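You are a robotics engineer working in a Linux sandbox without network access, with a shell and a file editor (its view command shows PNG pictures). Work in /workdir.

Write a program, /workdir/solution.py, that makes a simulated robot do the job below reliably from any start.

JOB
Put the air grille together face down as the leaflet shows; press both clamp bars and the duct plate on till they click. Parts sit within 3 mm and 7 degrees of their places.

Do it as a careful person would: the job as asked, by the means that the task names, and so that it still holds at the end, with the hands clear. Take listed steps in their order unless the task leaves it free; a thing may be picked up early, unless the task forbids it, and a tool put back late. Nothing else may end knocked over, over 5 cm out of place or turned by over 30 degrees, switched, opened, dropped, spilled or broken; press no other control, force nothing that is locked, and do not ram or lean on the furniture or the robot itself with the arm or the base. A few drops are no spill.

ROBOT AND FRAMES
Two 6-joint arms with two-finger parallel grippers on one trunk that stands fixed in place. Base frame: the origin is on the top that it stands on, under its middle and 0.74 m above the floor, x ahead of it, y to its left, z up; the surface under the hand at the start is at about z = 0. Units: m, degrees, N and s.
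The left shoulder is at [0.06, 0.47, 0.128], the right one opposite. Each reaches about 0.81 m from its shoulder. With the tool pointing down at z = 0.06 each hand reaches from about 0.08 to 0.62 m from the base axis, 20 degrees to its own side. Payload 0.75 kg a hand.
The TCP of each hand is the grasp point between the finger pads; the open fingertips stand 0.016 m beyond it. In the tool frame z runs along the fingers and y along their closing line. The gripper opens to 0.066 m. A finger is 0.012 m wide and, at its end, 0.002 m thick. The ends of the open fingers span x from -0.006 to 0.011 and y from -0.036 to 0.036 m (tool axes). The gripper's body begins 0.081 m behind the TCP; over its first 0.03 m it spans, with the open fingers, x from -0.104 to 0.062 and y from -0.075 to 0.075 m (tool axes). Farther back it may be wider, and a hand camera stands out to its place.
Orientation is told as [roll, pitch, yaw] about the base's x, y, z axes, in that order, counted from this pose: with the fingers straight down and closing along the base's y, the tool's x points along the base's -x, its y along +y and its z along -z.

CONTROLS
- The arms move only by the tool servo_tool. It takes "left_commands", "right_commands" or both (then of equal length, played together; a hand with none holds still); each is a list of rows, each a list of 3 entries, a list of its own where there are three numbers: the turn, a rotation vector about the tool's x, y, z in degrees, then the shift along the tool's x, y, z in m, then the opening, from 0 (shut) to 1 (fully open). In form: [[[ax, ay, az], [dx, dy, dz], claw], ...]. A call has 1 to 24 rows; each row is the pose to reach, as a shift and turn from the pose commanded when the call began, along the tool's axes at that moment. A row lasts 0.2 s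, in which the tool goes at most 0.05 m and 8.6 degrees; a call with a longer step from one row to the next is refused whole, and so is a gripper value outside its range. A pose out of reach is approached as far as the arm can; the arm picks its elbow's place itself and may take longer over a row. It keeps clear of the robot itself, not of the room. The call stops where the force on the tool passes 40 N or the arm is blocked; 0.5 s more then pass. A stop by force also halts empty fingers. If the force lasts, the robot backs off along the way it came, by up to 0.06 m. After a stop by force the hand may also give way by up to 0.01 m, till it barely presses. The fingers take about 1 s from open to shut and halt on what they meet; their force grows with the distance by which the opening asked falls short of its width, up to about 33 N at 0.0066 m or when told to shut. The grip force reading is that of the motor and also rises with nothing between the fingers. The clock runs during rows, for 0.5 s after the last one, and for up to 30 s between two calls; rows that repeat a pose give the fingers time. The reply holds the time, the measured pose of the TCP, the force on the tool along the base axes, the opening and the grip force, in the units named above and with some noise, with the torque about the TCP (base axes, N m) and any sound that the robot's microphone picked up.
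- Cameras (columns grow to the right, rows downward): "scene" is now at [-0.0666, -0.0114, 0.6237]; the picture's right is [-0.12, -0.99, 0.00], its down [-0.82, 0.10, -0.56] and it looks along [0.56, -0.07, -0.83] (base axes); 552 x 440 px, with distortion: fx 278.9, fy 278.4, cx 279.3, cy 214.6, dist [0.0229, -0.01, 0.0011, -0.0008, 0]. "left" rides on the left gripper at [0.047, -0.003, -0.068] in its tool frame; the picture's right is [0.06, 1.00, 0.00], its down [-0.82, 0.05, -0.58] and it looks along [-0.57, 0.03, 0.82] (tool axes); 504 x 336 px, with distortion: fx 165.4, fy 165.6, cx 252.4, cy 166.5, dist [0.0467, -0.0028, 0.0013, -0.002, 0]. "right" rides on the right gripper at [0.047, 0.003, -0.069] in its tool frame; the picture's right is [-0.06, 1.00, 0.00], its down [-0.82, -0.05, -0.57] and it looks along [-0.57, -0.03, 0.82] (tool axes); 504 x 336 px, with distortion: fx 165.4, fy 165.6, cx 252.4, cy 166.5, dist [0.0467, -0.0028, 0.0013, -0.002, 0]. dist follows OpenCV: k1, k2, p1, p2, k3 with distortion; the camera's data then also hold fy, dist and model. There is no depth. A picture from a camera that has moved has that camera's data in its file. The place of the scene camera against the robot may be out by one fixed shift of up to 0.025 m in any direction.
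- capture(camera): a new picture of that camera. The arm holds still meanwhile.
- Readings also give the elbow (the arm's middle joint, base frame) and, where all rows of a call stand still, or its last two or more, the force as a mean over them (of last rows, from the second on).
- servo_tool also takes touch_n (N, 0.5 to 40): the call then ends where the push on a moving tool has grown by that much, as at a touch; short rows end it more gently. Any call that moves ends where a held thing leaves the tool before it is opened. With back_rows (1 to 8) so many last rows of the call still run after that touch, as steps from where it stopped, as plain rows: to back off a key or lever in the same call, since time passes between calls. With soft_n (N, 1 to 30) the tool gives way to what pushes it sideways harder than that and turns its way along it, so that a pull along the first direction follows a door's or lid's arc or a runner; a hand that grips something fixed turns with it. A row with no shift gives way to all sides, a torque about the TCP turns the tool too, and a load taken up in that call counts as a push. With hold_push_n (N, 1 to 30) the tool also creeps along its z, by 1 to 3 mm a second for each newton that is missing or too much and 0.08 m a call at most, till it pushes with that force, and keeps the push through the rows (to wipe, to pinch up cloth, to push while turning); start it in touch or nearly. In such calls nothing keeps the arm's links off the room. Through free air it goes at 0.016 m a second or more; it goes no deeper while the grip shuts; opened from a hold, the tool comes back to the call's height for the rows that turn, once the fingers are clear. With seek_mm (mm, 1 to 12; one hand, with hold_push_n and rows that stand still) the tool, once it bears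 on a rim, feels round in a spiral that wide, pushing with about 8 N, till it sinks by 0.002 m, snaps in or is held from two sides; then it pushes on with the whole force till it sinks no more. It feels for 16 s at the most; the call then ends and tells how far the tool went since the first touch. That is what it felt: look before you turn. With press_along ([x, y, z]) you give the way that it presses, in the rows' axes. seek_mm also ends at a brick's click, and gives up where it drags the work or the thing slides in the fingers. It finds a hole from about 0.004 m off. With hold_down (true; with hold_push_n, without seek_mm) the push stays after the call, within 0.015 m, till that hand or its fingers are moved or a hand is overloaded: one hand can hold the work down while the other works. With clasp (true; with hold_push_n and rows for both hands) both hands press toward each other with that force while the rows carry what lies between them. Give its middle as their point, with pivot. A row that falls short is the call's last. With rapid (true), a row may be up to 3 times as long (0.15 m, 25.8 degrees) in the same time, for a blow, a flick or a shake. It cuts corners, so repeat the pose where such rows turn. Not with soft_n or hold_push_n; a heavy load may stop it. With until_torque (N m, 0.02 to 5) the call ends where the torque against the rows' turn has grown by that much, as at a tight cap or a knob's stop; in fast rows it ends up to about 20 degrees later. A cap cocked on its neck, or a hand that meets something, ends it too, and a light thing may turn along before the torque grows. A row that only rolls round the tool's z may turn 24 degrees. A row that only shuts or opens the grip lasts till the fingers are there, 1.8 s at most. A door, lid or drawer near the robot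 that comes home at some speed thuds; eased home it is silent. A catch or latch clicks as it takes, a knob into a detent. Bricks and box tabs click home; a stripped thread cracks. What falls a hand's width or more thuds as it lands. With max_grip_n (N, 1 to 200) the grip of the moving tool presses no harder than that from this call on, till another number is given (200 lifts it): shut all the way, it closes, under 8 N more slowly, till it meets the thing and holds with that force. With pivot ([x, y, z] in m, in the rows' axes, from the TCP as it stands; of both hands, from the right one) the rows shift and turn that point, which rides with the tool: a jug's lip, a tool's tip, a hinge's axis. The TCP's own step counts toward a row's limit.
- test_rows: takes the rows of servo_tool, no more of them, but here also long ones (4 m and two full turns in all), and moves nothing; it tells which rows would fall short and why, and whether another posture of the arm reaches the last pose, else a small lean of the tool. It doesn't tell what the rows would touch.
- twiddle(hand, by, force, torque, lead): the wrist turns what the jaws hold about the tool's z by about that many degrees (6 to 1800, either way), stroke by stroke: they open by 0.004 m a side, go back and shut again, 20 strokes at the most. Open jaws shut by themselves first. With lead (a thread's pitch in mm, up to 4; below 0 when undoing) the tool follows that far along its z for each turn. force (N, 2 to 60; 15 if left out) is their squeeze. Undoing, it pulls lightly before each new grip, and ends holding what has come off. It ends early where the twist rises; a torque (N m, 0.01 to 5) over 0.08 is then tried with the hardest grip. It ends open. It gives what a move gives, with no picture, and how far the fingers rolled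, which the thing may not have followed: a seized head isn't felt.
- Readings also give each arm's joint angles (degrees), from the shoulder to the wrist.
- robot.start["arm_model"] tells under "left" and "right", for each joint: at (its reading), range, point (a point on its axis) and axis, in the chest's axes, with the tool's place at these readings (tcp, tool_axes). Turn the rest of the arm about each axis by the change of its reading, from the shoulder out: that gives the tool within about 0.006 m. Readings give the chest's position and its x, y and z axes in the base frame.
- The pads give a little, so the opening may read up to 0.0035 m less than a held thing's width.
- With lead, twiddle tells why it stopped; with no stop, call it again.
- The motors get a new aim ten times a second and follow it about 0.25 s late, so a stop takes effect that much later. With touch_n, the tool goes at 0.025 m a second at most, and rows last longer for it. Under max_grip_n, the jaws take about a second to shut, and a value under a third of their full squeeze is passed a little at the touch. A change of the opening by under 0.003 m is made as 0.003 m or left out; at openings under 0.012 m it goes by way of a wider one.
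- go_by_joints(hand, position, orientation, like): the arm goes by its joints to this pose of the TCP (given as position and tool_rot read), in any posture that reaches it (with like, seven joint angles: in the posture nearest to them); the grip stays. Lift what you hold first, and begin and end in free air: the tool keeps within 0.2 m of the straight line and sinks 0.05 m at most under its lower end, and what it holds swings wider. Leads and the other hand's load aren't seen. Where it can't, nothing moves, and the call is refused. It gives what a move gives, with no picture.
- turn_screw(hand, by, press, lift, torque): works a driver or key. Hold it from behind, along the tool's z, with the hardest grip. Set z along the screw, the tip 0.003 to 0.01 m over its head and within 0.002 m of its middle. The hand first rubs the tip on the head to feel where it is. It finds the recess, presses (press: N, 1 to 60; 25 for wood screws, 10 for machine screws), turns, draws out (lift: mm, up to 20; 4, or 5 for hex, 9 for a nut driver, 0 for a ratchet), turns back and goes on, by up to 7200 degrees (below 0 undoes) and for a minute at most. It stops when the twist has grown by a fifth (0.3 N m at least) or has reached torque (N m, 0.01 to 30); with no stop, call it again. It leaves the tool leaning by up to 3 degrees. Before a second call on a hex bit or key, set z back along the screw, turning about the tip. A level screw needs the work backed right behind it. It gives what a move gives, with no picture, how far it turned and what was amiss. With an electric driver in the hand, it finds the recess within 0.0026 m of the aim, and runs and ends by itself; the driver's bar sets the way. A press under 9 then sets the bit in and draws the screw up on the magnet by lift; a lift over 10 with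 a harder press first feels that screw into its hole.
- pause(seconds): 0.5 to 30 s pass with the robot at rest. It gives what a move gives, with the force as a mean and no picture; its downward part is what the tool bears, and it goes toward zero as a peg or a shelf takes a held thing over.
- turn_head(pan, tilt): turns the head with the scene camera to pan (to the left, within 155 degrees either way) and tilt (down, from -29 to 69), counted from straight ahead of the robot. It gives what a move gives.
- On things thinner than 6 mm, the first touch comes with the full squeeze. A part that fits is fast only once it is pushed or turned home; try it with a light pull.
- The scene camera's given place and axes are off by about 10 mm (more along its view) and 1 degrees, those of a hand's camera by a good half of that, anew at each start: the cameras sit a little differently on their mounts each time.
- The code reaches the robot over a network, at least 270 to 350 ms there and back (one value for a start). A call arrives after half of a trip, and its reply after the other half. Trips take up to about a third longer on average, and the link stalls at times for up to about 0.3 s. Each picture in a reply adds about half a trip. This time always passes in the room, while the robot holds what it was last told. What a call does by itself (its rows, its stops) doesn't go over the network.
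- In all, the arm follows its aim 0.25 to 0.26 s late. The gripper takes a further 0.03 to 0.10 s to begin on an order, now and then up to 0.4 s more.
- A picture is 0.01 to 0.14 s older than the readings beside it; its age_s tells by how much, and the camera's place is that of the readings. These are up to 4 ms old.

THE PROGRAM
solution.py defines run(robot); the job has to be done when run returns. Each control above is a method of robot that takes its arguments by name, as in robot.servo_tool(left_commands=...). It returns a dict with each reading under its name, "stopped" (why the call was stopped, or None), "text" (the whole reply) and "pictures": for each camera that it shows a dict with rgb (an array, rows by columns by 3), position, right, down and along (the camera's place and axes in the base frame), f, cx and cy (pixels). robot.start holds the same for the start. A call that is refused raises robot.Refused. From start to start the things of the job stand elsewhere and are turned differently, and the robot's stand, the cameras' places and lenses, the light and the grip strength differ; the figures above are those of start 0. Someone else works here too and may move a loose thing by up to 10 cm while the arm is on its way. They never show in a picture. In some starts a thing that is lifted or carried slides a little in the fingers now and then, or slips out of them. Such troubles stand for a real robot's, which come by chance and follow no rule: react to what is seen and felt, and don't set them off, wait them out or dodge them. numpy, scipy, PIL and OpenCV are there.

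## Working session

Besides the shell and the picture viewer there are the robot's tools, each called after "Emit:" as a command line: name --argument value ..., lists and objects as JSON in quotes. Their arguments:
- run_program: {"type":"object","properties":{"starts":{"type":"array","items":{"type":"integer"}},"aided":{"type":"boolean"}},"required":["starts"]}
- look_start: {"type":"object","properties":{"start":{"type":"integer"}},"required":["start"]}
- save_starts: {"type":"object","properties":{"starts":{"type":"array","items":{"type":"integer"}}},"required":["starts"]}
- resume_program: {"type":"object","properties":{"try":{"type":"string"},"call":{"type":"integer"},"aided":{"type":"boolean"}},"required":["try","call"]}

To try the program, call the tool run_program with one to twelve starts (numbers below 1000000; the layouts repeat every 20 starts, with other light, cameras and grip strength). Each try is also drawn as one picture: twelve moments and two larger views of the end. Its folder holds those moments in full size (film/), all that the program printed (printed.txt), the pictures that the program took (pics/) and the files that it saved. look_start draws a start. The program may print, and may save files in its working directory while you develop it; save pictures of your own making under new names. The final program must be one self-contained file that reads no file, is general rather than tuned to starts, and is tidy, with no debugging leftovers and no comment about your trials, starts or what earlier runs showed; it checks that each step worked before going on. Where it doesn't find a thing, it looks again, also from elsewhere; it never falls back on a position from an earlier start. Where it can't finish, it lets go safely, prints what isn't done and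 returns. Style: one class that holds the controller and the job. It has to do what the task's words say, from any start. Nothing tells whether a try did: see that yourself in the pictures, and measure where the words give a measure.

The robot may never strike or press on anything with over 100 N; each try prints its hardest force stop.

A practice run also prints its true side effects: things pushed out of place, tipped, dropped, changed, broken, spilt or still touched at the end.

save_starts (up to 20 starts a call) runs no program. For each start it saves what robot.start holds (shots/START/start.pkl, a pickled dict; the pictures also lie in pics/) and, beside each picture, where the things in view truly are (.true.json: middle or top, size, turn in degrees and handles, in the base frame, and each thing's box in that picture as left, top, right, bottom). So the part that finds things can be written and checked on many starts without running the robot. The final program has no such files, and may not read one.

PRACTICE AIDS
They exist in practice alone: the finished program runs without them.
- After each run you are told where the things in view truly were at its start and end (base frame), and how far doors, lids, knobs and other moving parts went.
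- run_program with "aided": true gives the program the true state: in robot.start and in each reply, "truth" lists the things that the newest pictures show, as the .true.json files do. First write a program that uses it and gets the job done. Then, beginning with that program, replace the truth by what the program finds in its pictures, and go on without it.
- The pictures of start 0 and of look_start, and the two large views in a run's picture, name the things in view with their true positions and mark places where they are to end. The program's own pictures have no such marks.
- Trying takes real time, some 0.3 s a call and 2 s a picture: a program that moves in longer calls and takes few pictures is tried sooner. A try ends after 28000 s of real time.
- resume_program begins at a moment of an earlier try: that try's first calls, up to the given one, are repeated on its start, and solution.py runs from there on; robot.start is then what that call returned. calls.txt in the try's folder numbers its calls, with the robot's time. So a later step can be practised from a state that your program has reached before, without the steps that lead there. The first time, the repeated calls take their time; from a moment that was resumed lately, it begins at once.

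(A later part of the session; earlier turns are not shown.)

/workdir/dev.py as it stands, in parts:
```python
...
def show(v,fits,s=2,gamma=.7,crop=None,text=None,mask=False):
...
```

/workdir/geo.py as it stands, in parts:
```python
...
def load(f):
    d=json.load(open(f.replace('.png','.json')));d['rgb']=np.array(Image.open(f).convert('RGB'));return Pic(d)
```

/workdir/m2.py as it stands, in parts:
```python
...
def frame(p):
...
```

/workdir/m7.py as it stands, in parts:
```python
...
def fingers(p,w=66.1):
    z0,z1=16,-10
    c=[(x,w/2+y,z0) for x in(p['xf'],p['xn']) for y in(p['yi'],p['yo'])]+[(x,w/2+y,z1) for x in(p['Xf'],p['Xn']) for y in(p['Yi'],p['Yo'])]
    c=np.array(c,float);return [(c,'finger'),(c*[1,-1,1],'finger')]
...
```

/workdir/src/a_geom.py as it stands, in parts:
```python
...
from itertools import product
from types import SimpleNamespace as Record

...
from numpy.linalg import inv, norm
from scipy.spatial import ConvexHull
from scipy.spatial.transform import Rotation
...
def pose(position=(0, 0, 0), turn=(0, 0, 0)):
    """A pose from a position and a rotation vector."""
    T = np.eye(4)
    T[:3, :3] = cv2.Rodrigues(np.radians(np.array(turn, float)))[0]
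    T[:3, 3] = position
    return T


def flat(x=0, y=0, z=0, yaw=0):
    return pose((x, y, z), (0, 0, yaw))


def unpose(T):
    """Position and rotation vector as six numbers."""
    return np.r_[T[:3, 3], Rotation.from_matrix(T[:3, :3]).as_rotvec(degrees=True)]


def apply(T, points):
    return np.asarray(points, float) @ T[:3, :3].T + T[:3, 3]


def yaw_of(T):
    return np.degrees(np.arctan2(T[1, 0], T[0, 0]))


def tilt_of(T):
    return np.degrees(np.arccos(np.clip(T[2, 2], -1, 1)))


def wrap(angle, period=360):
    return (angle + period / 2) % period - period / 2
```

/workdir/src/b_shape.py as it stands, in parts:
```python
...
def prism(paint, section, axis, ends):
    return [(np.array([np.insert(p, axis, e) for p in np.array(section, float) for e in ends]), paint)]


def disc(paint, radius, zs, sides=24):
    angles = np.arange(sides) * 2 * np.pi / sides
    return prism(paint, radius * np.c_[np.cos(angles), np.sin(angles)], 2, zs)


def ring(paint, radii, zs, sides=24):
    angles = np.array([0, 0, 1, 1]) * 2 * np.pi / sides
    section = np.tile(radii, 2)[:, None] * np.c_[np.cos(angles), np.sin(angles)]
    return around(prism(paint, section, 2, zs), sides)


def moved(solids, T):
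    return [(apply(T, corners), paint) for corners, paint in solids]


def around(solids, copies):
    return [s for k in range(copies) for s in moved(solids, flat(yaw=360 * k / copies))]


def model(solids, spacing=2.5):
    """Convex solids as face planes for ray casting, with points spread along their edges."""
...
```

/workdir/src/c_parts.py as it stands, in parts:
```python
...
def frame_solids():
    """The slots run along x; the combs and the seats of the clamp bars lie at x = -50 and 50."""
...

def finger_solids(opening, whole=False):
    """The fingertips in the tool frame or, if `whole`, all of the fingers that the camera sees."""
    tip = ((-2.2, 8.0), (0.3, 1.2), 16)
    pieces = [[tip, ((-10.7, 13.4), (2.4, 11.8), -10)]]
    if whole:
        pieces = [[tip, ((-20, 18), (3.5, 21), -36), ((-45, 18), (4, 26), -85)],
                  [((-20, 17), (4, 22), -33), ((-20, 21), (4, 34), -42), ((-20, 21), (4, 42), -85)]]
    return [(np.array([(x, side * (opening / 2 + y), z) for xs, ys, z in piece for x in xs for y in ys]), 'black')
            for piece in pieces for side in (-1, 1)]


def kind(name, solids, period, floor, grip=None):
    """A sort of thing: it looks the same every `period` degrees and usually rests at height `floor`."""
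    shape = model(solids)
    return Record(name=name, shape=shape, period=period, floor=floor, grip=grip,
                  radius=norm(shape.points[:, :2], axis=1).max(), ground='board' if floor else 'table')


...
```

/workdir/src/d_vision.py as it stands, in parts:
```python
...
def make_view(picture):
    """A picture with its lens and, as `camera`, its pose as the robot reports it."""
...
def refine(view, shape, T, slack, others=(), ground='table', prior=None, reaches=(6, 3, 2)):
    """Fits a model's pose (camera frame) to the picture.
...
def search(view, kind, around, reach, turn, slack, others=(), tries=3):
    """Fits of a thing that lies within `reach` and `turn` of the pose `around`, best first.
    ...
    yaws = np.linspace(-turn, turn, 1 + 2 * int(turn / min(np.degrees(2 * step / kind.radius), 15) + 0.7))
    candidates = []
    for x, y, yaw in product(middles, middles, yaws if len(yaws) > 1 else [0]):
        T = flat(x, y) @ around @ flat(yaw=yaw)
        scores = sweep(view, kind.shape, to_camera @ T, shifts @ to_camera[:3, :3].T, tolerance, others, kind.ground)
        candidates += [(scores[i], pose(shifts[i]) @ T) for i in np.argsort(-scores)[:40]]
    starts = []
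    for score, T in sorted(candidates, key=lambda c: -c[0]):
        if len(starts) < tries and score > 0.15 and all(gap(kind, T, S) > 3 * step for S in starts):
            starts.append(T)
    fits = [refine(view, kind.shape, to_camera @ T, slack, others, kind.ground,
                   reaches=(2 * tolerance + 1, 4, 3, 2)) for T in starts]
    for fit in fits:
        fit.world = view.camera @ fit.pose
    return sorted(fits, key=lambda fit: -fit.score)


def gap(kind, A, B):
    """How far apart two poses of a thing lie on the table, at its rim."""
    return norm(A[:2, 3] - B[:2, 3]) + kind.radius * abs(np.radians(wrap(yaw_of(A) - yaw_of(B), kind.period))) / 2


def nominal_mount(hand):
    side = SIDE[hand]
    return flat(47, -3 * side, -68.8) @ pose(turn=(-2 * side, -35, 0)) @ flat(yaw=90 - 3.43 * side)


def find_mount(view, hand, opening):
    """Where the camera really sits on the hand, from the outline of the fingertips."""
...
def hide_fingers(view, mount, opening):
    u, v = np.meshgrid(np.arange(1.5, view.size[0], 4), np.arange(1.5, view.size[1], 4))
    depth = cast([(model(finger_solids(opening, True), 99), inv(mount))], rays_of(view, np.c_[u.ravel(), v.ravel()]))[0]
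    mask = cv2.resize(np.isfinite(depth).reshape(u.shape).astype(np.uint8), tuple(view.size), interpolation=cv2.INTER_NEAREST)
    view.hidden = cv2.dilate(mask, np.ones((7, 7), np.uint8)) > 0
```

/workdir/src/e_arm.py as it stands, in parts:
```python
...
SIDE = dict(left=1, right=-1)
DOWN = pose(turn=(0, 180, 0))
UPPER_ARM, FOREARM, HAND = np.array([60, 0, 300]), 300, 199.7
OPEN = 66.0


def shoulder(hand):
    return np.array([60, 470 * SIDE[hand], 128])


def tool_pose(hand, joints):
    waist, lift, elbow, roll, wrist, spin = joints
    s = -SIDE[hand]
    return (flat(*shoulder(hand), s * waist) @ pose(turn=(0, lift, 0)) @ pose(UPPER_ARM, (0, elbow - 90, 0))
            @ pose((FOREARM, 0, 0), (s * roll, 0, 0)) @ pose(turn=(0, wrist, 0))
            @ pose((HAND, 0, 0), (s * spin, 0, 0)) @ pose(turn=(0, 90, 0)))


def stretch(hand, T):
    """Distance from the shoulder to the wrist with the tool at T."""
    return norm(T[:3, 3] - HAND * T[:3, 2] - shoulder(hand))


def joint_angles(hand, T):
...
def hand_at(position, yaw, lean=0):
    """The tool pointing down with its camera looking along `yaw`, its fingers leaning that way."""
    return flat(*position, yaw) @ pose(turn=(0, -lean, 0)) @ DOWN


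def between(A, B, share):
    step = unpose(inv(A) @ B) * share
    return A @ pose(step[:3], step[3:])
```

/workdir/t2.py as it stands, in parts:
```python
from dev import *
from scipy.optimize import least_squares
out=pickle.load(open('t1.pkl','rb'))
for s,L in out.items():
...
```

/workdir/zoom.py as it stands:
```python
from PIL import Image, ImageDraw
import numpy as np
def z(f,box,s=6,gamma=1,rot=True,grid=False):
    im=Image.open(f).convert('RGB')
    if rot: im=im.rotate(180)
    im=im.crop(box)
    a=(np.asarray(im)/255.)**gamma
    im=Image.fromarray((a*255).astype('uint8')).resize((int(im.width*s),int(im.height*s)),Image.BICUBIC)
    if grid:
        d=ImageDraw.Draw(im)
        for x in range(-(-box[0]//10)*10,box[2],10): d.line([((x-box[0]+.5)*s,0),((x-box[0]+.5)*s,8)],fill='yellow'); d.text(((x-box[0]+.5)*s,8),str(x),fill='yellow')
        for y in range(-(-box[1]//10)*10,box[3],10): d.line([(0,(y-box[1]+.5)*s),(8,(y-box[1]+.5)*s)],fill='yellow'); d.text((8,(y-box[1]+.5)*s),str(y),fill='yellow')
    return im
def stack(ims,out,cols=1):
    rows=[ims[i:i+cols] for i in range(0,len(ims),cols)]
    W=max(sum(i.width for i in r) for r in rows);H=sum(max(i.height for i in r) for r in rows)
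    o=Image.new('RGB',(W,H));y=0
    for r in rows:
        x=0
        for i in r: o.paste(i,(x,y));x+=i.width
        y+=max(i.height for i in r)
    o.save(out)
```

View /workdir/v/a.png

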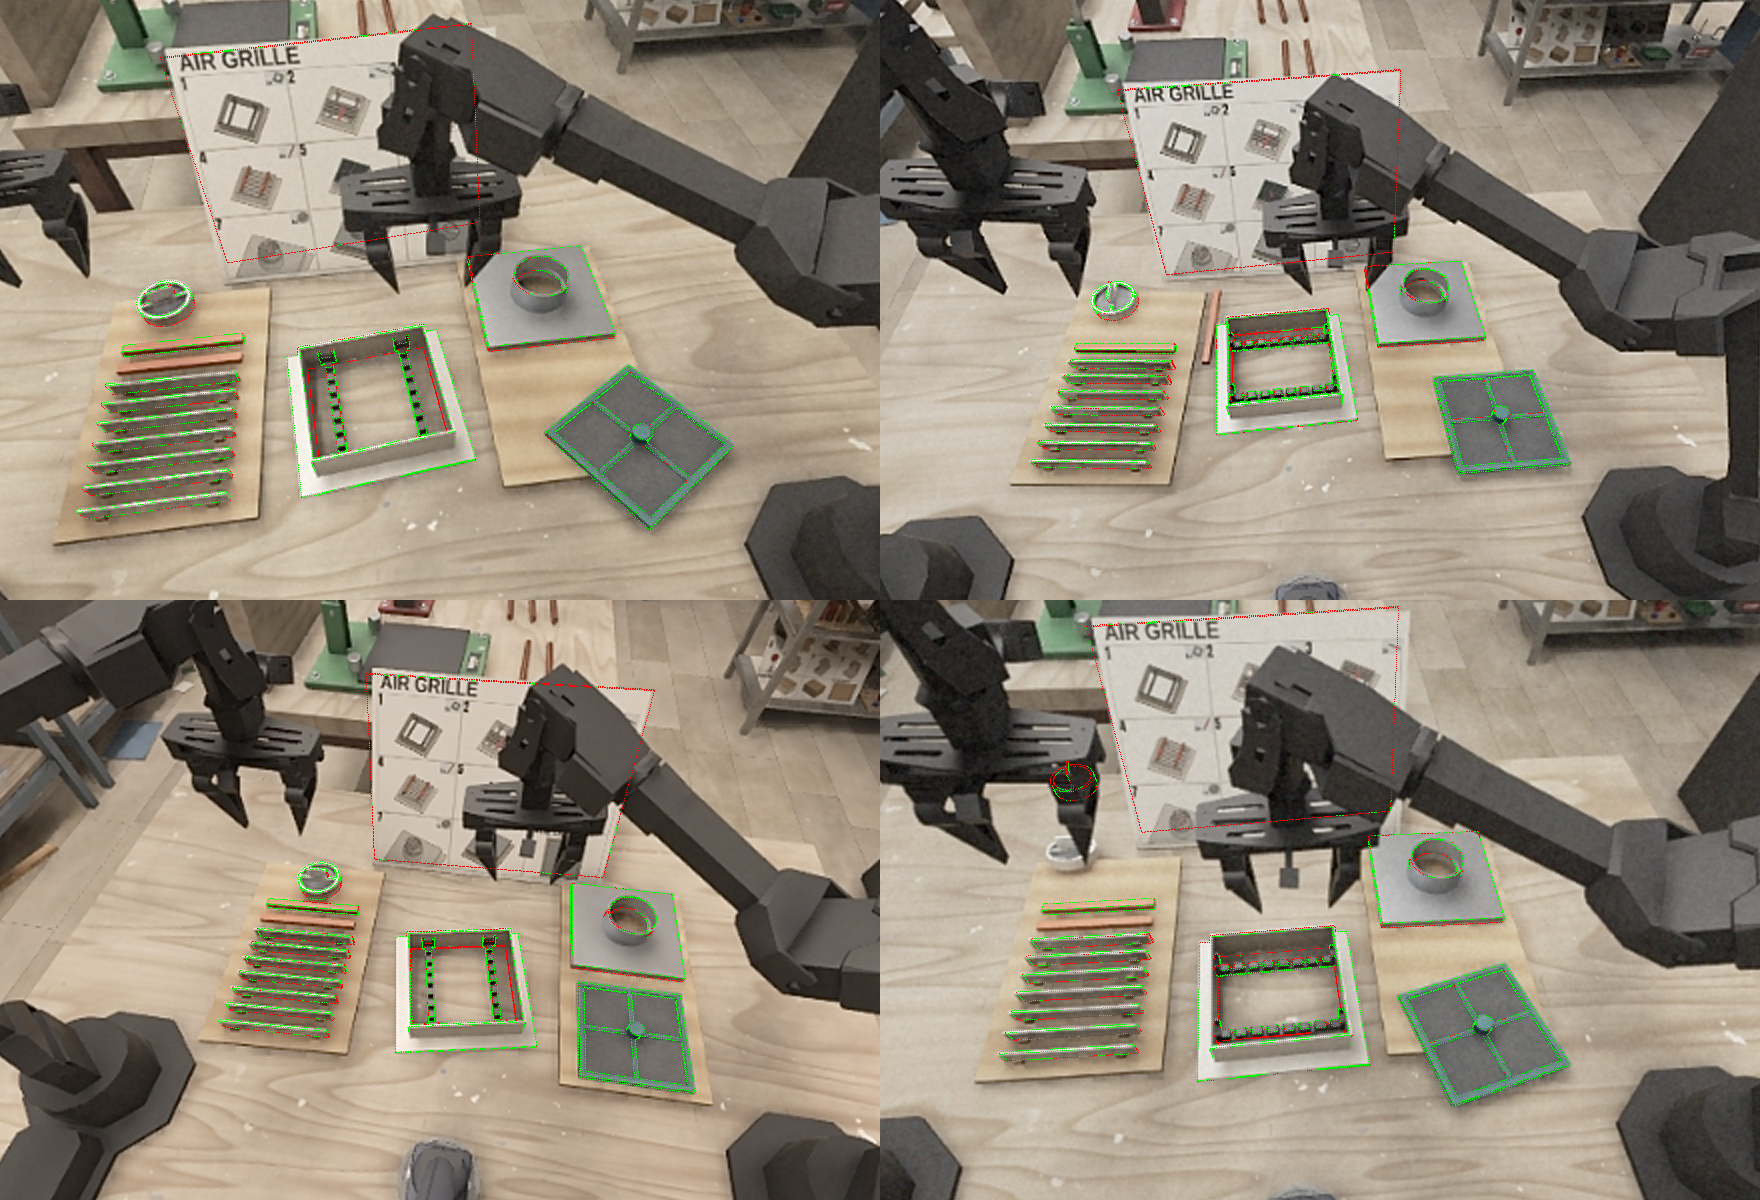

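```bash
cd /workdir
cat > build.sh <<'E'
#!/bin/bash
cd /workdir
if [ "$1" = dev ]; then cat src/[a-f]_*.py src/z_debug.py > solution.py; else cat src/[a-f]_*.py > solution.py; fi
python -c "import ast;ast.parse(open('solution.py').read())"; wc -l solution.py
E
chmod +x build.sh
python - <<'E'
s=open('src/d_vision.py').read()
s=s.replace('''    for fit in fits:
        fit.world = view.camera @ fit.pose
    return sorted(fits, key=lambda fit: -fit.score)
''','''    distinct = []
    for fit in sorted(fits, key=lambda fit: -fit.score):
        fit.world = view.camera @ fit.pose
        if all(gap(kind, fit.world, better.world) > 8 for better in distinct):
            distinct.append(fit)
    return distinct
''').replace("all(gap(kind, T, S) > 3 * step for S in starts)","all(gap(kind, T, S) > 4 * step for S in starts)")
open('src/d_vision.py','w').write(s)
s=open('src/e_arm.py').read()
s=s.replace('''def between(A, B, share):''','''def tips_at(position, yaw, lean=0):
    """As `hand_at`, with the position being that of the fingertips."""
    return hand_at(position, yaw, lean) @ pose((-3, 0, -16))


def raised(T, height):
    return pose((0, 0, height)) @ T


def heading(hand, position):
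    """The direction in which the arm points to reach a position."""
    x, y = position[:2] - shoulder(hand)[:2]
    return np.degrees(np.arctan2(y, x))


def joint_play(hand, T):
    """How far each joint has to be aimed off against its sag, and how far its friction holds it back."""
    out = norm((T[:3, 3] - HAND * T[:3, 2] - shoulder(hand))[:2]) - 200
    return (np.array([0, -0.35 - 0.0026 * out, -0.55, 0, 0, 0]),
            np.array([0.27, 0.3 + 0.0015 * out, 0.5, 0.12, 0.17, 0.33]))


def between(A, B, share):''')
s=s.replace("OPEN = 66.0\n","OPEN = 66.0\nLONGEST = 590           # the greatest distance from shoulder to wrist that is used\n")
open('src/e_arm.py','w').write(s)
s=open('src/a_geom.py').read()
s=s.replace("from scipy.spatial import ConvexHull","from scipy.optimize import least_squares\nfrom scipy.spatial import ConvexHull")
s+='''

def level(T, z=None):
    """The same pose without its tilt."""
    return flat(T[0, 3], T[1, 3], T[2, 3] if z is None else z, yaw_of(T))
'''
open('src/a_geom.py','w').write(s)
s=open('src/c_parts.py').read()
a=s.index('def kind(')
s=s[:a]+'''def kind(name, solids, period, floor, **handling):
    """A sort of thing: it looks the same every `period` degrees and usually rests at height `floor`.

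    For a part: the fingertips take it at `pinch`, open by `wide` before and by `loose` after; `round`
    says that they may come from any side; it enters its seat with its underside at height `mouth`.
    """
    shape = model(solids)
    return Record(name=name, shape=shape, period=period, floor=floor, ground='board' if floor else 'table',
                  radius=norm(shape.points[:, :2], axis=1).max(), **handling)


SLAT = kind('slat', box('white', (-79, 79), (-1.5, 1.5), (0, 20)), 180, 9,
            hand='left', pinch=(-34, 0, 8), round=False, wide=22, loose=9, mouth=44, top=20)
BAR = kind('clamp bar', box('orange', (-79.5, 79.5), (-6, 6), (0, 10)), 180, 9,
           hand='left', pinch=(-34, 0, 2.5), round=False, wide=26, loose=20, mouth=44, top=10)
CASSETTE = kind('filter cassette', cassette_solids(), 90, 9,
                hand='right', pinch=(0, 0, 11), round=True, wide=50, loose=36, mouth=44, top=24)
PLATE = kind('duct plate', plate_solids(), 90, 9,
             hand='right', pinch=(0, 38.8, 29), round=True, wide=26, loose=16, mouth=44, top=46)
SHUTTER = kind('draught shutter', shutter_solids(), 180, 9,
               hand='left', pinch=(0, 0, 23), round=False, wide=30, loose=16, mouth=82, top=38)
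FRAME = kind('frame', frame_solids(), 180, 0)
RACK = kind('row of slats', [s for k in range(-3, 4) for s in moved(SLAT.shape.solids, flat(0, 28 * k))], 180, 9)
LEAFLET = kind('leaflet', prism('white', [(0, 0), (3, 0), (99, 265), (96, 265)], 1, (-210, 210)), 360, 0)
'''
s=s.replace('def finger_solids','''def cassette_solids():
    quarter = box('teal', (-79, 71.5), (71.5, 79), (0, 8)) + box('teal', (10, 71.5), (-2.9, 2.9), (1, 8))
    return around(quarter, 4) + disc('teal', 11, (1, 24)) + box('mesh', (-71.5, 71.5), (-71.5, 71.5), (1, 5.6))


def plate_solids():
    return (box('steel', (-88.5, 88.5), (-88.5, 88.5), (0, 11)) + ring('steel', (37.6, 40), (11, 46))
            + ring('steel', (33.3, 37.6), (11, 23.5)))


def shutter_solids():
    """The tab runs along x."""
    return (ring('white', (31.5, 36), (0, 18)) + disc('flap', 31.5, (1, 7))
            + box('white', (-31.5, 31.5), (-2, 2), (2, 18)) + box('white', (-17.5, 17.5), (-2, 2), (18, 38)))


def finger_solids''')
open('src/c_parts.py','w').write(s)
E
cat > src/f_job.py <<'E'


# ---------------------------------------------------------------- the job

STEPS = ([(SLAT, flat(0, y, 5)) for y in range(-60, 61, 20)] + [(BAR, flat(x, 0, 25, 90)) for x in (-50, 50)]
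         + [(CASSETTE, flat(z=35)), (PLATE, flat(z=36)), (SHUTTER, flat(z=59.5))])
PARKING = dict(left=hand_at((250, 400, 210), -20), right=hand_at((250, -400, 210), 20))


class GrilleJob:
    """The controller of both arms and the steps of the assembly."""

    def __init__(self, robot):
        self.robot = robot
        self.arms = {hand: Record(offsets=np.zeros(6), opening=OPEN, sightings=[], held=None) for hand in SIDE}
        self.note(robot.start)
        for hand, arm in self.arms.items():
            arm.mount, _ = find_mount(make_view(robot.start['pictures'][hand]), hand, arm.width)
        self.frame = None
        self.loose = []
        self.fitted = []

    # ------------------------------------------------------------ moving

    def note(self, reply):
        self.reply = reply
        for hand, arm in self.arms.items():
            turn = Rotation.from_euler('xyz', reply[hand + '_tool_rot'], degrees=True).as_rotvec(degrees=True)
            arm.read = pose(1000 * np.array(reply[hand + '_position']), turn) @ DOWN
            arm.width = 1000 * reply[hand + '_grip_width']

    def tool(self, hand, read=None):
        """Where the tool really is: the joint readings corrected by their learnt offsets."""
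        arm = self.arms[hand]
        return tool_pose(hand, joint_angles(hand, arm.read if read is None else read) + arm.offsets)

    def joints_for(self, hand, T):
        return joint_angles(hand, T) - self.arms[hand].offsets

    def reachable(self, hand, T):
        joints = self.joints_for(hand, T)
        return (stretch(hand, T) < 604 and stretch(hand, tool_pose(hand, joints)) < LONGEST
                and joints[2] < 168 and abs(joints[4]) < 120 and abs(joints[5]) < 165)

    def within_reach(self, hand, T):
        """The pose, drawn towards the shoulder as far as need be."""
        inward = (shoulder(hand) - T[:3, 3]) * (1, 1, 0)
        while stretch(hand, T) > LONGEST - 8:
            T = pose(3 * inward / norm(inward)) @ T
        return T

    def jump(self, hand, T):
        """Goes to a pose in free air by the joints, which also makes the commanded pose known."""
        aim = tool_pose(hand, self.joints_for(hand, T) + joint_play(hand, T)[0])
        turn = Rotation.from_matrix((aim @ DOWN)[:3, :3]).as_euler('xyz', degrees=True)
        self.note(self.robot.go_by_joints(hand=hand, position=list(aim[:3, 3] / 1000), orientation=list(turn)))
        self.arms[hand].aim = aim

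    def send(self, hand, aims, **options):
        """Plays commanded poses as rows."""
        arm = self.arms[hand]
        for first in range(0, len(aims), 24):
            batch = aims[first:first + 24]
            steps = [unpose(inv(arm.aim) @ aim) for aim in batch]
            rows = [[list(step[3:]), list(step[:3] / 1000), arm.opening / OPEN] for step in steps]
            self.note(self.robot.servo_tool(**{hand + '_commands': rows}, **options))
            arm.aim = batch[-1]

    def follow(self, hand, path, settle=2):
        """Runs through joint positions, aiming past the sag and the friction of each joint."""
        aims = []
        for before, joints in zip(path, path[1:]):
            sag, band = joint_play(hand, tool_pose(hand, joints))
            aims.append(tool_pose(hand, joints + sag + band * np.clip((joints - before) / 0.03, -1, 1)))
        self.send(hand, aims + aims[-1:] * settle + [tool_pose(hand, path[-1] + sag)])

    def line(self, hand, start, goal, pace):
        change = unpose(inv(start) @ goal)
        count = int(np.ceil(max(norm(change[:3]) / pace, norm(change[3:]) / 5, 1)))
        return [self.joints_for(hand, between(start, goal, k / count)) for k in range(count + 1)]

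    def glide(self, hand, goal, pace=15):
        """Goes straight to a pose."""
        self.follow(hand, self.line(hand, self.tool(hand), goal, pace))

    def travel(self, hand, goal, height=130):
        """Goes up to a safe height, swings over by the joints and comes down on a pose."""
        start = self.tool(hand)
        up, over = (self.within_reach(hand, raised(T, max(0, height - T[2, 3]))) for T in (start, goal))
        first, last = self.joints_for(hand, up), self.joints_for(hand, over)
        swing = (last - first) * (1, 1, 1, 1, 1, 0.9)
        count = int(np.ceil(max(abs(swing).max() / 3.2 if abs(swing[:3]).max() > 0.5 * abs(swing).max() else 0,
                                abs(swing[:3]).max() / 3.2, abs(swing[3:]).sum() / 4.5 , 1)))
        path = (self.line(hand, start, up, 25)[:-1] + list(np.linspace(first, last, count + 1))
                + self.line(hand, over, goal, 25)[1:])
        self.follow(hand, path)

    def steady(self, hand, goal, tolerance=0.7):
        """Goes to a nearby pose and aims anew until the readings agree with it."""
        for _ in range(5):
            miss = unpose(inv(level(goal @ DOWN)) @ self.tool(hand) @ inv(goal) @ level(goal @ DOWN))
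            if (abs(miss) < tolerance * np.array([1, 1, 2, 1, 1, 0.6])).all():
                break
            self.glide(hand, goal)

    def grip(self, hand, opening):
        arm = self.arms[hand]
        arm.opening = opening
        self.send(hand, [arm.aim] * 3)

    def park(self, hand):
        self.arms[hand].opening = OPEN
        self.travel(hand, PARKING[hand], 170)

    # ------------------------------------------------------------ seeing

    def look(self, camera):
        view = make_view(self.robot.capture(camera=camera)['pictures'][camera])
        if camera in SIDE:
            arm = self.arms[camera]
            hide_fingers(view, arm.mount, arm.width + (2 if arm.held else 0))
            view.camera = self.tool(camera) @ arm.mount
        return view

    def bodies(self, without=None):
        """What may hide a thing: the frame, the parts in it and the parts in the hands."""
        bodies = [(FRAME.shape, self.frame.pose)] if without is not self.frame else []
        bodies += [(part.kind.shape, self.frame.pose @ part.seat) for part in self.fitted if part is not without]
        return bodies + [(arm.held.kind.shape, self.tool(hand) @ arm.held.in_hand)
                         for hand, arm in self.arms.items() if arm.held not in (None, without)]

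    def sight(self, view, thing, reach=15, turn=4, slack=(10, 10, 3, 1, 1, 5)):
        """Finds a thing near where it was last seen and notes its pose; None if it is not there."""
        others = self.bodies(thing) if thing is self.frame or thing in self.fitted else ()
        fits = search(view, thing.kind, thing.pose, reach, turn, slack, others, tries=2)
        if fits and fits[0].score > 0.35:
            thing.pose = fits[0].world
            return fits[0]

    def survey(self):
        """Finds everything roughly, in a picture of the scene camera."""
        view = self.look('scene')

        def best(kind, count=1):
            fits = search(view, kind, flat(350, 0, kind.floor), 400, 180, (30, 30, 10, 2, 2, 10), tries=3 + 4 * count)
            return [Record(kind=kind, pose=level(fit.world, kind.floor)) for fit in fits
                    if norm(fit.world[:2, 3]) < 750][:count]

        self.frame, self.rack = best(FRAME)[0], best(RACK)[0]
        self.loose = best(BAR, 2) + best(CASSETTE) + best(PLATE) + best(SHUTTER)

    def calibrate(self, hand, things):
        """Learns the offsets of an arm's joint readings from several looks at things that lie level."""
        arm = self.arms[hand]
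        for thing in things:
            for aside, height, turn in ((50, 190, 25), (-50, 150, -25)):
                yaw = heading(hand, thing.pose[:3, 3])
                spot = apply(flat(*thing.pose[:2, 3], 0, yaw), (-40, aside, height))
                self.travel(hand, self.within_reach(hand, hand_at(spot, yaw - turn * 0.8, 8)))
                view = self.look(hand)
                thing.pose = level(thing.pose, thing.kind.floor)
                fit = self.sight(view, thing, 30 if arm.sightings else 55, 9, (30, 30, 10, 5, 5, 10))
                if fit:
                    arm.sightings.append((thing, joint_angles(hand, arm.read), arm.mount @ fit.pose))
                    arm.offsets = joint_offsets(hand, arm.sightings)
                    thing.pose = level(self.tool(hand) @ arm.mount @ fit.pose, thing.kind.floor)

    def measure_held(self, view, hand):
        """Finds how the part really lies in the fingers."""
        part = self.arms[hand].held
        slack = (4, 4, 3, 2, 3, 3) if part.kind.round else (4, 0.5, 2, 0.5, 3, 0.8)
        to_camera = inv(self.arms[hand].mount)
        fit = refine(view, part.kind.shape, to_camera @ part.in_hand, slack, reaches=(8, 5, 3, 2))
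        part.in_hand = inv(to_camera) @ fit.pose
        return fit

    # ------------------------------------------------------------ handling a part

    def plan(self, hand, part, seat):
        """The best grip (tool in the part's frame) and the way round that the part is to lie in its seat."""
        kind, options = part.kind, []
        turns = np.arange(0, 360, kind.period)
        for lean, yaw, turn in product(range(0, 26, 5), range(0, 360, 15) if kind.round else turns, turns):
            for side in (1, -1) if kind.pinch[1] else (1,):
                grip = flat(yaw=yaw) @ tips_at(np.multiply(kind.pinch, (1, side, 1)), 0, lean)
                take = raised(part.pose @ grip, 25)
                put = raised(self.frame.pose @ seat @ flat(yaw=turn) @ grip, kind.mouth + 10 - seat[2, 3])
                if self.reachable(hand, take) and self.reachable(hand, put):
                    cost = lean + 0.5 * max(stretch(hand, put) - 560, 0) + 0.3 * max(stretch(hand, take) - 560, 0)
                    cost += 0.05 * (abs(joint_angles(hand, take)[5]) + 2 * abs(joint_angles(hand, put)[5]))
                    options.append((cost, grip, seat @ flat(yaw=turn)))
        return min(options, key=lambda option: option[0])[1:]

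    def pick(self, hand, part, seat):
        arm, kind = self.arms[hand], part.kind
        grip, part.seat = self.plan(hand, part, seat)
        arm.opening = kind.wide
        self.travel(hand, self.within_reach(hand, raised(part.pose @ grip, 60)))
        slack = (10, 10, 3, 1, 1, 5) if kind in (SLAT, BAR) else (10, 10, 6, 5, 5, 5)
        self.sight(self.look(hand), part, 12 if kind is SLAT else 30, 8, slack)
        clear = kind.top - kind.pinch[2] + 6
        self.steady(hand, raised(part.pose @ grip, clear), 1.5)
        self.sight(self.look(hand), part, 6, 2, slack)
        self.steady(hand, raised(part.pose @ grip, clear), 1)
        self.steady(hand, part.pose @ grip, 1)
        part.in_hand = inv(self.tool(hand)) @ part.pose
        self.grip(hand, 0)
        if not kind.round:
            miss = unpose(grip @ part.in_hand)
            part.in_hand = inv(grip) @ pose(miss[:3] * (1, 0, 1), miss[3:] * (0, 1, 0))
        arm.held = part
        self.loose.remove(part)
        self.glide(hand, self.within_reach(hand, raised(self.tool(hand), 30)))

    def watch(self, hand):
        """Puts a hand where its camera sees the frame from a corner."""
        centre = self.frame.pose[:3, 3]
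        yaw = heading(hand, centre)
        yaw += wrap(yaw_of(self.frame.pose) + 45 - yaw, 90)
        self.arms[hand].opening = OPEN
        self.travel(hand, hand_at(apply(flat(*centre[:2], 0, yaw), (-160, 0, 135)), yaw, 35), 150)

    def measure(self, hand, watcher):
        """The pose of the held part in the frame, with the frame's pose updated for the hand that holds it."""
        part = self.arms[hand].held
        view = self.look(watcher)
        if watcher == hand:
            self.measure_held(view, hand)
            self.sight(view, self.frame, 12, 3, (10, 10, 3, 0.7, 0.7, 5))
        else:
            self.measure_held(self.look(hand), hand)
            in_frame = inv(self.frame.pose) @ self.tool(hand) @ part.in_hand
            others = [(part.kind.shape, self.watched @ in_frame)] + [(p.kind.shape, self.watched @ p.seat) for p in self.fitted]
            self.watched = search(view, FRAME, self.watched, 10, 3, (10, 10, 3, 0.7, 0.7, 5), others, 2)[0].world
            fit = search(view, part.kind, self.watched @ in_frame, 15, 4, (10, 10, 6, 3, 3, 5),
                         [(FRAME.shape, self.watched)], 2)[0]
            self.frame.pose = self.tool(hand) @ part.in_hand @ inv(fit.world) @ self.watched
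        return inv(self.frame.pose) @ self.tool(hand) @ part.in_hand

    def place(self, hand, part):
        arm, kind = self.arms[hand], part.kind

        def above(height):
            return self.frame.pose @ raised(part.seat, height - part.seat[2, 3]) @ inv(part.in_hand)

        watcher = 'left'
        if watcher != hand:
            self.watch(watcher)
            self.sight(self.look(watcher), self.frame, 25, 6)
            self.watched = self.frame.pose
        self.travel(hand, self.within_reach(hand, above(kind.mouth + 22)), above(kind.mouth + 25)[2, 3])
        self.measure(hand, watcher)
        for _ in range(4):
            self.steady(hand, above(kind.mouth + 4))
            miss = unpose(inv(part.seat) @ self.measure(hand, watcher))
            if abs(miss[:2]).max() < 0.9 and abs(miss[5]) < 0.6:
                break
        self.glide(hand, above(kind.mouth - 3), 4)
        self.measure(hand, watcher)
        if kind is SLAT:
            self.steady(hand, above(19))
            self.measure(hand, watcher)
            self.steady(hand, above(18))
        self.glide(hand, above(part.seat[2, 3] - 0.5), 5)
        self.measure(hand, watcher)
        if kind in (BAR, PLATE):
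            self.press(hand)
            self.measure(hand, watcher)
        self.grip(hand, kind.loose)
        arm.held = None
        self.fitted.append(part)
        lifted = self.within_reach(hand, raised(self.tool(hand), 45))
        self.glide(hand, lifted)
        if kind in (BAR, PLATE):
            self.jump(hand, lifted)

    def press(self, hand, force=20):
        arm = self.arms[hand]
        down = self.tool(hand)[:3, :3].T @ (0, 0, -1)
        self.send(hand, [arm.aim] * 12, hold_push_n=force, press_along=list(down))

    def run(self):
        for hand in SIDE:
            self.jump(hand, PARKING[hand])
        self.survey()
        self.calibrate('right', [part for part in self.loose if part.kind is CASSETTE] + [self.frame])
        self.park('right')
        self.calibrate('left', [self.frame, self.rack])
        self.loose += [Record(kind=SLAT, pose=self.rack.pose @ flat(0, 28 * k)) for k in range(-3, 4)]
        for kind, seat in STEPS:
            part = min((part for part in self.loose if part.kind is kind), key=lambda part: part.pose[0, 3])
            if kind is SHUTTER:
                self.park('right')
            if kind is CASSETTE:
                self.park('left')
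            self.pick(kind.hand, part, seat)
            self.place(kind.hand, part)
        self.park('left')


def run(robot):
    GrilleJob(robot).run()
E
cat >> src/e_arm.py <<'E'


def joint_offsets(hand, sightings):
    """The offsets of the joint readings with which the things seen lie level and stay where they are."""
    def misfit(offsets):
        terms, earlier = [offsets / (1, 1.5, 1.5, 4, 4, 4)], {}
        for thing, joints, in_tool in sightings:
            T = tool_pose(hand, joints + offsets) @ in_tool
            terms.append([(T[2, 3] - thing.kind.floor) / 1.5, *np.degrees(T[:2, 2]) / 0.35])
            step = unpose(inv(earlier.setdefault(id(thing), T)) @ T)
            terms.append([step[0], step[1], wrap(step[5], thing.kind.period) / 0.4])
        return np.concatenate(terms)

    rough = least_squares(misfit, np.zeros(6), loss='soft_l1').x
    return least_squares(misfit, rough, loss='cauchy', f_scale=2).x
E
sed -i 's/from types import SimpleNamespace as Record/from types import SimpleNamespace/' src/a_geom.py
python - <<'E'
s=open('/workdir/src/a_geom.py').read()
s=s.replace('from types import SimpleNamespace','from types import SimpleNamespace as Record')
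open('/workdir/src/a_geom.py','w').write(s)
E
grep -n "in (None\|in self.fitted\|kind in (\|\.remove(" src/f_job.py
```

```text
128:        bodies += [(part.kind.shape, self.frame.pose @ part.seat) for part in self.fitted if part is not without]
130:                         for hand, arm in self.arms.items() if arm.held not in (None, without)]
134:        others = self.bodies(thing) if thing is self.frame or thing in self.fitted else ()
199:        slack = (10, 10, 3, 1, 1, 5) if kind in (SLAT, BAR) else (10, 10, 6, 5, 5, 5)
212:        self.loose.remove(part)
233:            others = [(part.kind.shape, self.watched @ in_frame)] + [(p.kind.shape, self.watched @ p.seat) for p in self.fitted]
266:        if kind in (BAR, PLATE):
274:        if kind in (BAR, PLATE):
```

```bash
cd /workdir && python - <<'E'
s=open('src/f_job.py').read()
s=s.replace("return [Record(kind=kind, pose=level(fit.world, kind.floor)) for fit in fits\n","return [new_thing(kind, level(fit.world, kind.floor)) for fit in fits\n")
s=s.replace("Record(kind=SLAT, pose=self.rack.pose @ flat(0, 28 * k))","new_thing(SLAT, self.rack.pose @ flat(0, 28 * k))")
s=s.replace('''

class GrilleJob:''','''

def new_thing(kind, T):
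    return Record(identity=object(), kind=kind, pose=T)


class GrilleJob:''')
open('src/f_job.py','w').write(s)
E
cat > src/z_debug.py <<'E'


# ---- development only
import pickle, time, traceback, re
np.set_printoptions(precision=1, suppress=True, linewidth=200)
LOG = open('dev.txt', 'w'); SHOTS = []; T0 = time.time()
def say(*a): print(*a, file=LOG, flush=True)
_refine, _search = refine, search
DEPTH = [0]
def refine(view, shape, T, slack, others=(), *a, **k):
    f = _refine(view, shape, T, slack, others, *a, **k)
    if not DEPTH[0] and hasattr(view, 'fits'): view.fits.append((None, f, T, others and [(NAME(s), P) for s, P in others]))
    return f
def NAME(shape): return next((n for n, k in globals().items() if isinstance(k, Record) and getattr(k, 'shape', None) is shape), None)
def search(view, kind, around, reach, turn, slack, others=(), *a, **k):
    DEPTH[0] += 1
    try: fs = _search(view, kind, around, reach, turn, slack, others, *a, **k)
    finally: DEPTH[0] -= 1
    if hasattr(view, 'fits'):
        for f in fs[:1]: view.fits.append((NAME(kind.shape), f, around, [(NAME(s), P) for s, P in others]))
    say('   search', kind.name, reach, ' ; '.join(f'sc {f.score:.2f} seen {f.seen:.0f} d {unpose(inv(around) @ f.world)}' for f in fs[:2]))
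    return fs
class Spy:
    def __init__(s, robot): s.r = robot; s.start = robot.start; s.Refused = robot.Refused; s.n = 0; s.truth = None
    def __getattr__(s, name):
        def call(**k):
            r = getattr(s.r, name)(**k); s.n += 1
            if r.get('truth'): s.truth = r['truth']
            extra = [l for l in r['text'].split('\n') if not re.match(r'(time|left_|right_|chest|head pan|left joints|right joints)', l)]
            if name != 'capture' and (extra or r['stopped']): say(f'  #{s.n} {name} !!', r['stopped'], extra)
            return r
        return call
class Debug(GrilleJob):
    def look(s, camera):
        raw = {}
        r0 = s.robot
        class Tap:
            def capture(_, camera): raw.update(r0.capture(camera=camera)); return raw
        s.robot = Tap()
        try: v = super().look(camera)
        finally: s.robot = r0
        v.fits = []
        SHOTS.append(dict(call=r0.n, cam=camera, pic=raw['pictures'][camera], camera=v.camera, hidden=np.packbits(v.hidden), fits=v.fits, truth=raw.get('truth'),
                          tools={h: s.tool(h) for h in SIDE}, mounts={h: a.mount for h, a in s.arms.items()}, widths={h: a.width for h, a in s.arms.items()}))
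        say(f'  look {len(SHOTS)-1} {camera} #{r0.n} t={s.reply["time"]} real={time.time()-T0:.0f}')
        return v
    def tr(s, name, near):
        L = [t for t in s.robot.truth or [] if t['name'].endswith(name)]
        if L:
            t = min(L, key=lambda t: norm(np.array(t['centre'][:2]) * 1000 - near[:2, 3]))
            return flat(*np.array(t['centre'][:2]) * 1000, t['centre'][2] * 1000 - t['size'][2] * 500, t['yaw'] + 90 * ('bar' in name)), t['tilt']
    def measure_held(s, view, hand):
        p = s.arms[hand].held; a = p.in_hand; f = super().measure_held(view, hand)
        say(f'   held sc {f.score:.2f} seen {f.seen:.0f} d', unpose(inv(a) @ p.in_hand), 'spread', f.spread); return f
    def measure(s, hand, watcher):
        T = super().measure(hand, watcher); p = s.arms[hand].held
        a, b = s.tr('frame', s.frame.pose), s.tr(p.kind.name, s.tool(hand) @ p.in_hand); t = ''
        if a and b:
            F = a[0] @ flat(yaw=180 * round((yaw_of(s.frame.pose) - yaw_of(a[0])) / 180)); u = unpose(inv(p.seat) @ inv(F) @ b[0]); t = f'truth {u[:3]} yaw {wrap(u[5], p.kind.period):.0f} tilt {b[1]}'
        say('   MEASURE', unpose(inv(p.seat) @ T), t, 'F', s.reply[hand + '_wrist_force']); return T
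    def calibrate(s, hand, things):
        super().calibrate(hand, things); say('offsets', hand, s.arms[hand].offsets, 'mount', unpose(inv(nominal_mount(hand)) @ s.arms[hand].mount))
    def plan(s, hand, part, seat):
        r = super().plan(hand, part, seat); say('PLAN', part.kind.name, seat[:3, 3], 'lean', round(180 - tilt_of(r[0])), 'at', unpose(part.pose)); return r
    def grip(s, hand, opening):
        super().grip(hand, opening); say(f'  grip {opening} -> {s.arms[hand].width:.1f} #{s.robot.n}', s.reply[hand + '_finger_force'])
    def press(s, hand, *a, **k):
        A = s.tool(hand); r = super().press(hand, *a, **k); say('  pressed', s.tool(hand)[:3, 3] - A[:3, 3], s.reply[hand + '_wrist_force']); return r
def run(robot):
    try: Debug(Spy(robot)).run()
    except Exception: say(traceback.format_exc()); print(traceback.format_exc()[-300:])
    finally:
        for sh in SHOTS:
            sh['fits'] = [(n, dict(vars(f)), a, o) for n, f, a, o in sh['fits']]
            for _, f, _, _ in sh['fits']:
                if 'edges' in f: f['edges'] = f['edges'].points.astype('f4')
        pickle.dump(SHOTS, open('shots.pkl', 'wb'))
E
cat >> dev.py <<'E'
def loadrun(d):
    return pickle.load(open(glob.glob(f'/workdir/runs/{d}*/shots.pkl')[0],'rb'))
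def viewof(sh):
    v=make_view(sh['pic']);v.raw=sh['pic']['rgb'];v.camera=sh['camera'];v.hidden=np.unpackbits(sh['hidden'])[:v.hidden.size].reshape(v.hidden.shape)>0;return v
def fitsof(sh):
    return [Record(**{**f,'edges':Record(points=f['edges'])}) for _,f,_,_ in sh['fits'] if 'edges' in f]
E
cat > sh.py <<'E'
from dev import *
# sh.py run ids cols scale [raw] [crop]
S=loadrun(sys.argv[1]);ids=eval('['+sys.argv[2]+']');ids=[j for i in ids for j in (i if isinstance(i,range) else [i])]
raw='raw' in sys.argv;crop=next((eval(a) for a in sys.argv[5:] if ',' in a),None)
stack([show(viewof(S[i]),[] if raw else fitsof(S[i]),s=float(sys.argv[4]),gamma=.8,crop=crop,mask='mask' in sys.argv,text=f'{i} '+' '.join(f'{f.score:.2f}' for f in fitsof(S[i]))) for i in ids if i<len(S)],'v/a.png',int(sys.argv[3]))
E
sed -i 's/^        for kind, seat in STEPS:/        for kind, seat in STEPS[:2] + STEPS[7:]:/' src/f_job.py; ./build.sh dev
```

```text
905 solution.py
```

Emit:
run_program --starts '[2]' --aided true

```text
start 2: the program ran to its end; ended at 444 s after 202 calls; force stops 0; side effects: ag frame is still touched; ag filter is still touched; picture: runs/010_start2/film.png
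truly, at the start (base frame, m): grille frame middle [0.29, 0.009, 0.022], turned -78.0 degrees; grille slat middle [0.168, 0.27, 0.019], turned -86.0 degrees; grille slat middle [0.196, 0.272, 0.019], turned -86.0 degrees; grille slat middle [0.224, 0.274, 0.019], turned -86.0 degrees; grille slat middle [0.252, 0.276, 0.019], turned -86.0 degrees; grille slat middle [0.28, 0.277, 0.019], turned -86.0 degrees; grille slat middle [0.308, 0.279, 0.019], turned -86.0 degrees; grille slat middle [0.336, 0.281, 0.019], turned -86.0 degrees; filter cassette middle [0.247, -0.25, 0.021], turned -89.0 degrees; draught shutter middle [0.459, 0.289, 0.028], turned -86.0 degrees; clamp bar middle [0.37, 0.283, 0.014], turned 4.0 degrees; clamp bar middle [0.402, 0.285, 0.014], turned 4.0 degrees; duct plate middle [0.442, -0.247, 0.032], turned -89.0 degrees; grille slat board middle [0.323, 0.28, 0.009], turned -86.0 degrees; grille filter board middle [0.347, -0.249, 0.005], turned -89.0 degrees; air grille leaflet middle [0.628, 0.002, 0.133], turned -89.0 degrees
truly, at the end (base frame, m): grille frame middle [0.189, 0.149, 0.155], turned -105.0 degrees; grille slat middle [0.142, 0.171, 0.122], turned -105.0 degrees; grille slat middle [0.158, 0.164, 0.13], turned -105.0 degrees; grille slat middle [0.224, 0.274, 0.019], turned -86.0 degrees; grille slat middle [0.252, 0.276, 0.019], turned -86.0 degrees; grille slat middle [0.28, 0.277, 0.019], turned -86.0 degrees; grille slat middle [0.308, 0.279, 0.019], turned -86.0 degrees; grille slat middle [0.336, 0.281, 0.019], turned -86.0 degrees; filter cassette middle [0.302, 0.002, 0.076], turned -77.0 degrees; draught shutter middle [0.459, 0.289, 0.028], turned -86.0 degrees; clamp bar middle [0.37, 0.283, 0.014],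 turned 4.0 degrees; clamp bar middle [0.401, 0.285, 0.014], turned 4.0 degrees; duct plate middle [0.442, -0.247, 0.032], turned -89.0 degrees; grille filter board middle [0.347, -0.249, 0.005], turned -89.0 degrees; grille slat board middle [0.323, 0.28, 0.009], turned -86.0 degrees; air grille leaflet middle [0.628, 0.002, 0.133], turned -89.0 degrees
rms[hand].held
  File "solution.py", line 760, in measure
    self.watched = search(view, FRAME, self.watched, 10, 3, (10, 10, 3, 0.7, 0.7, 5), others, 2)[0].world
                   ~~~~~~~~~~~~~~~~~~~~~~~~~~~~~~~~~~~~~~~~~~~~~~~~~~~~~~~~~~~~~~~~~~~~~~~~~~~~~^^^
IndexError: list index out of range
```

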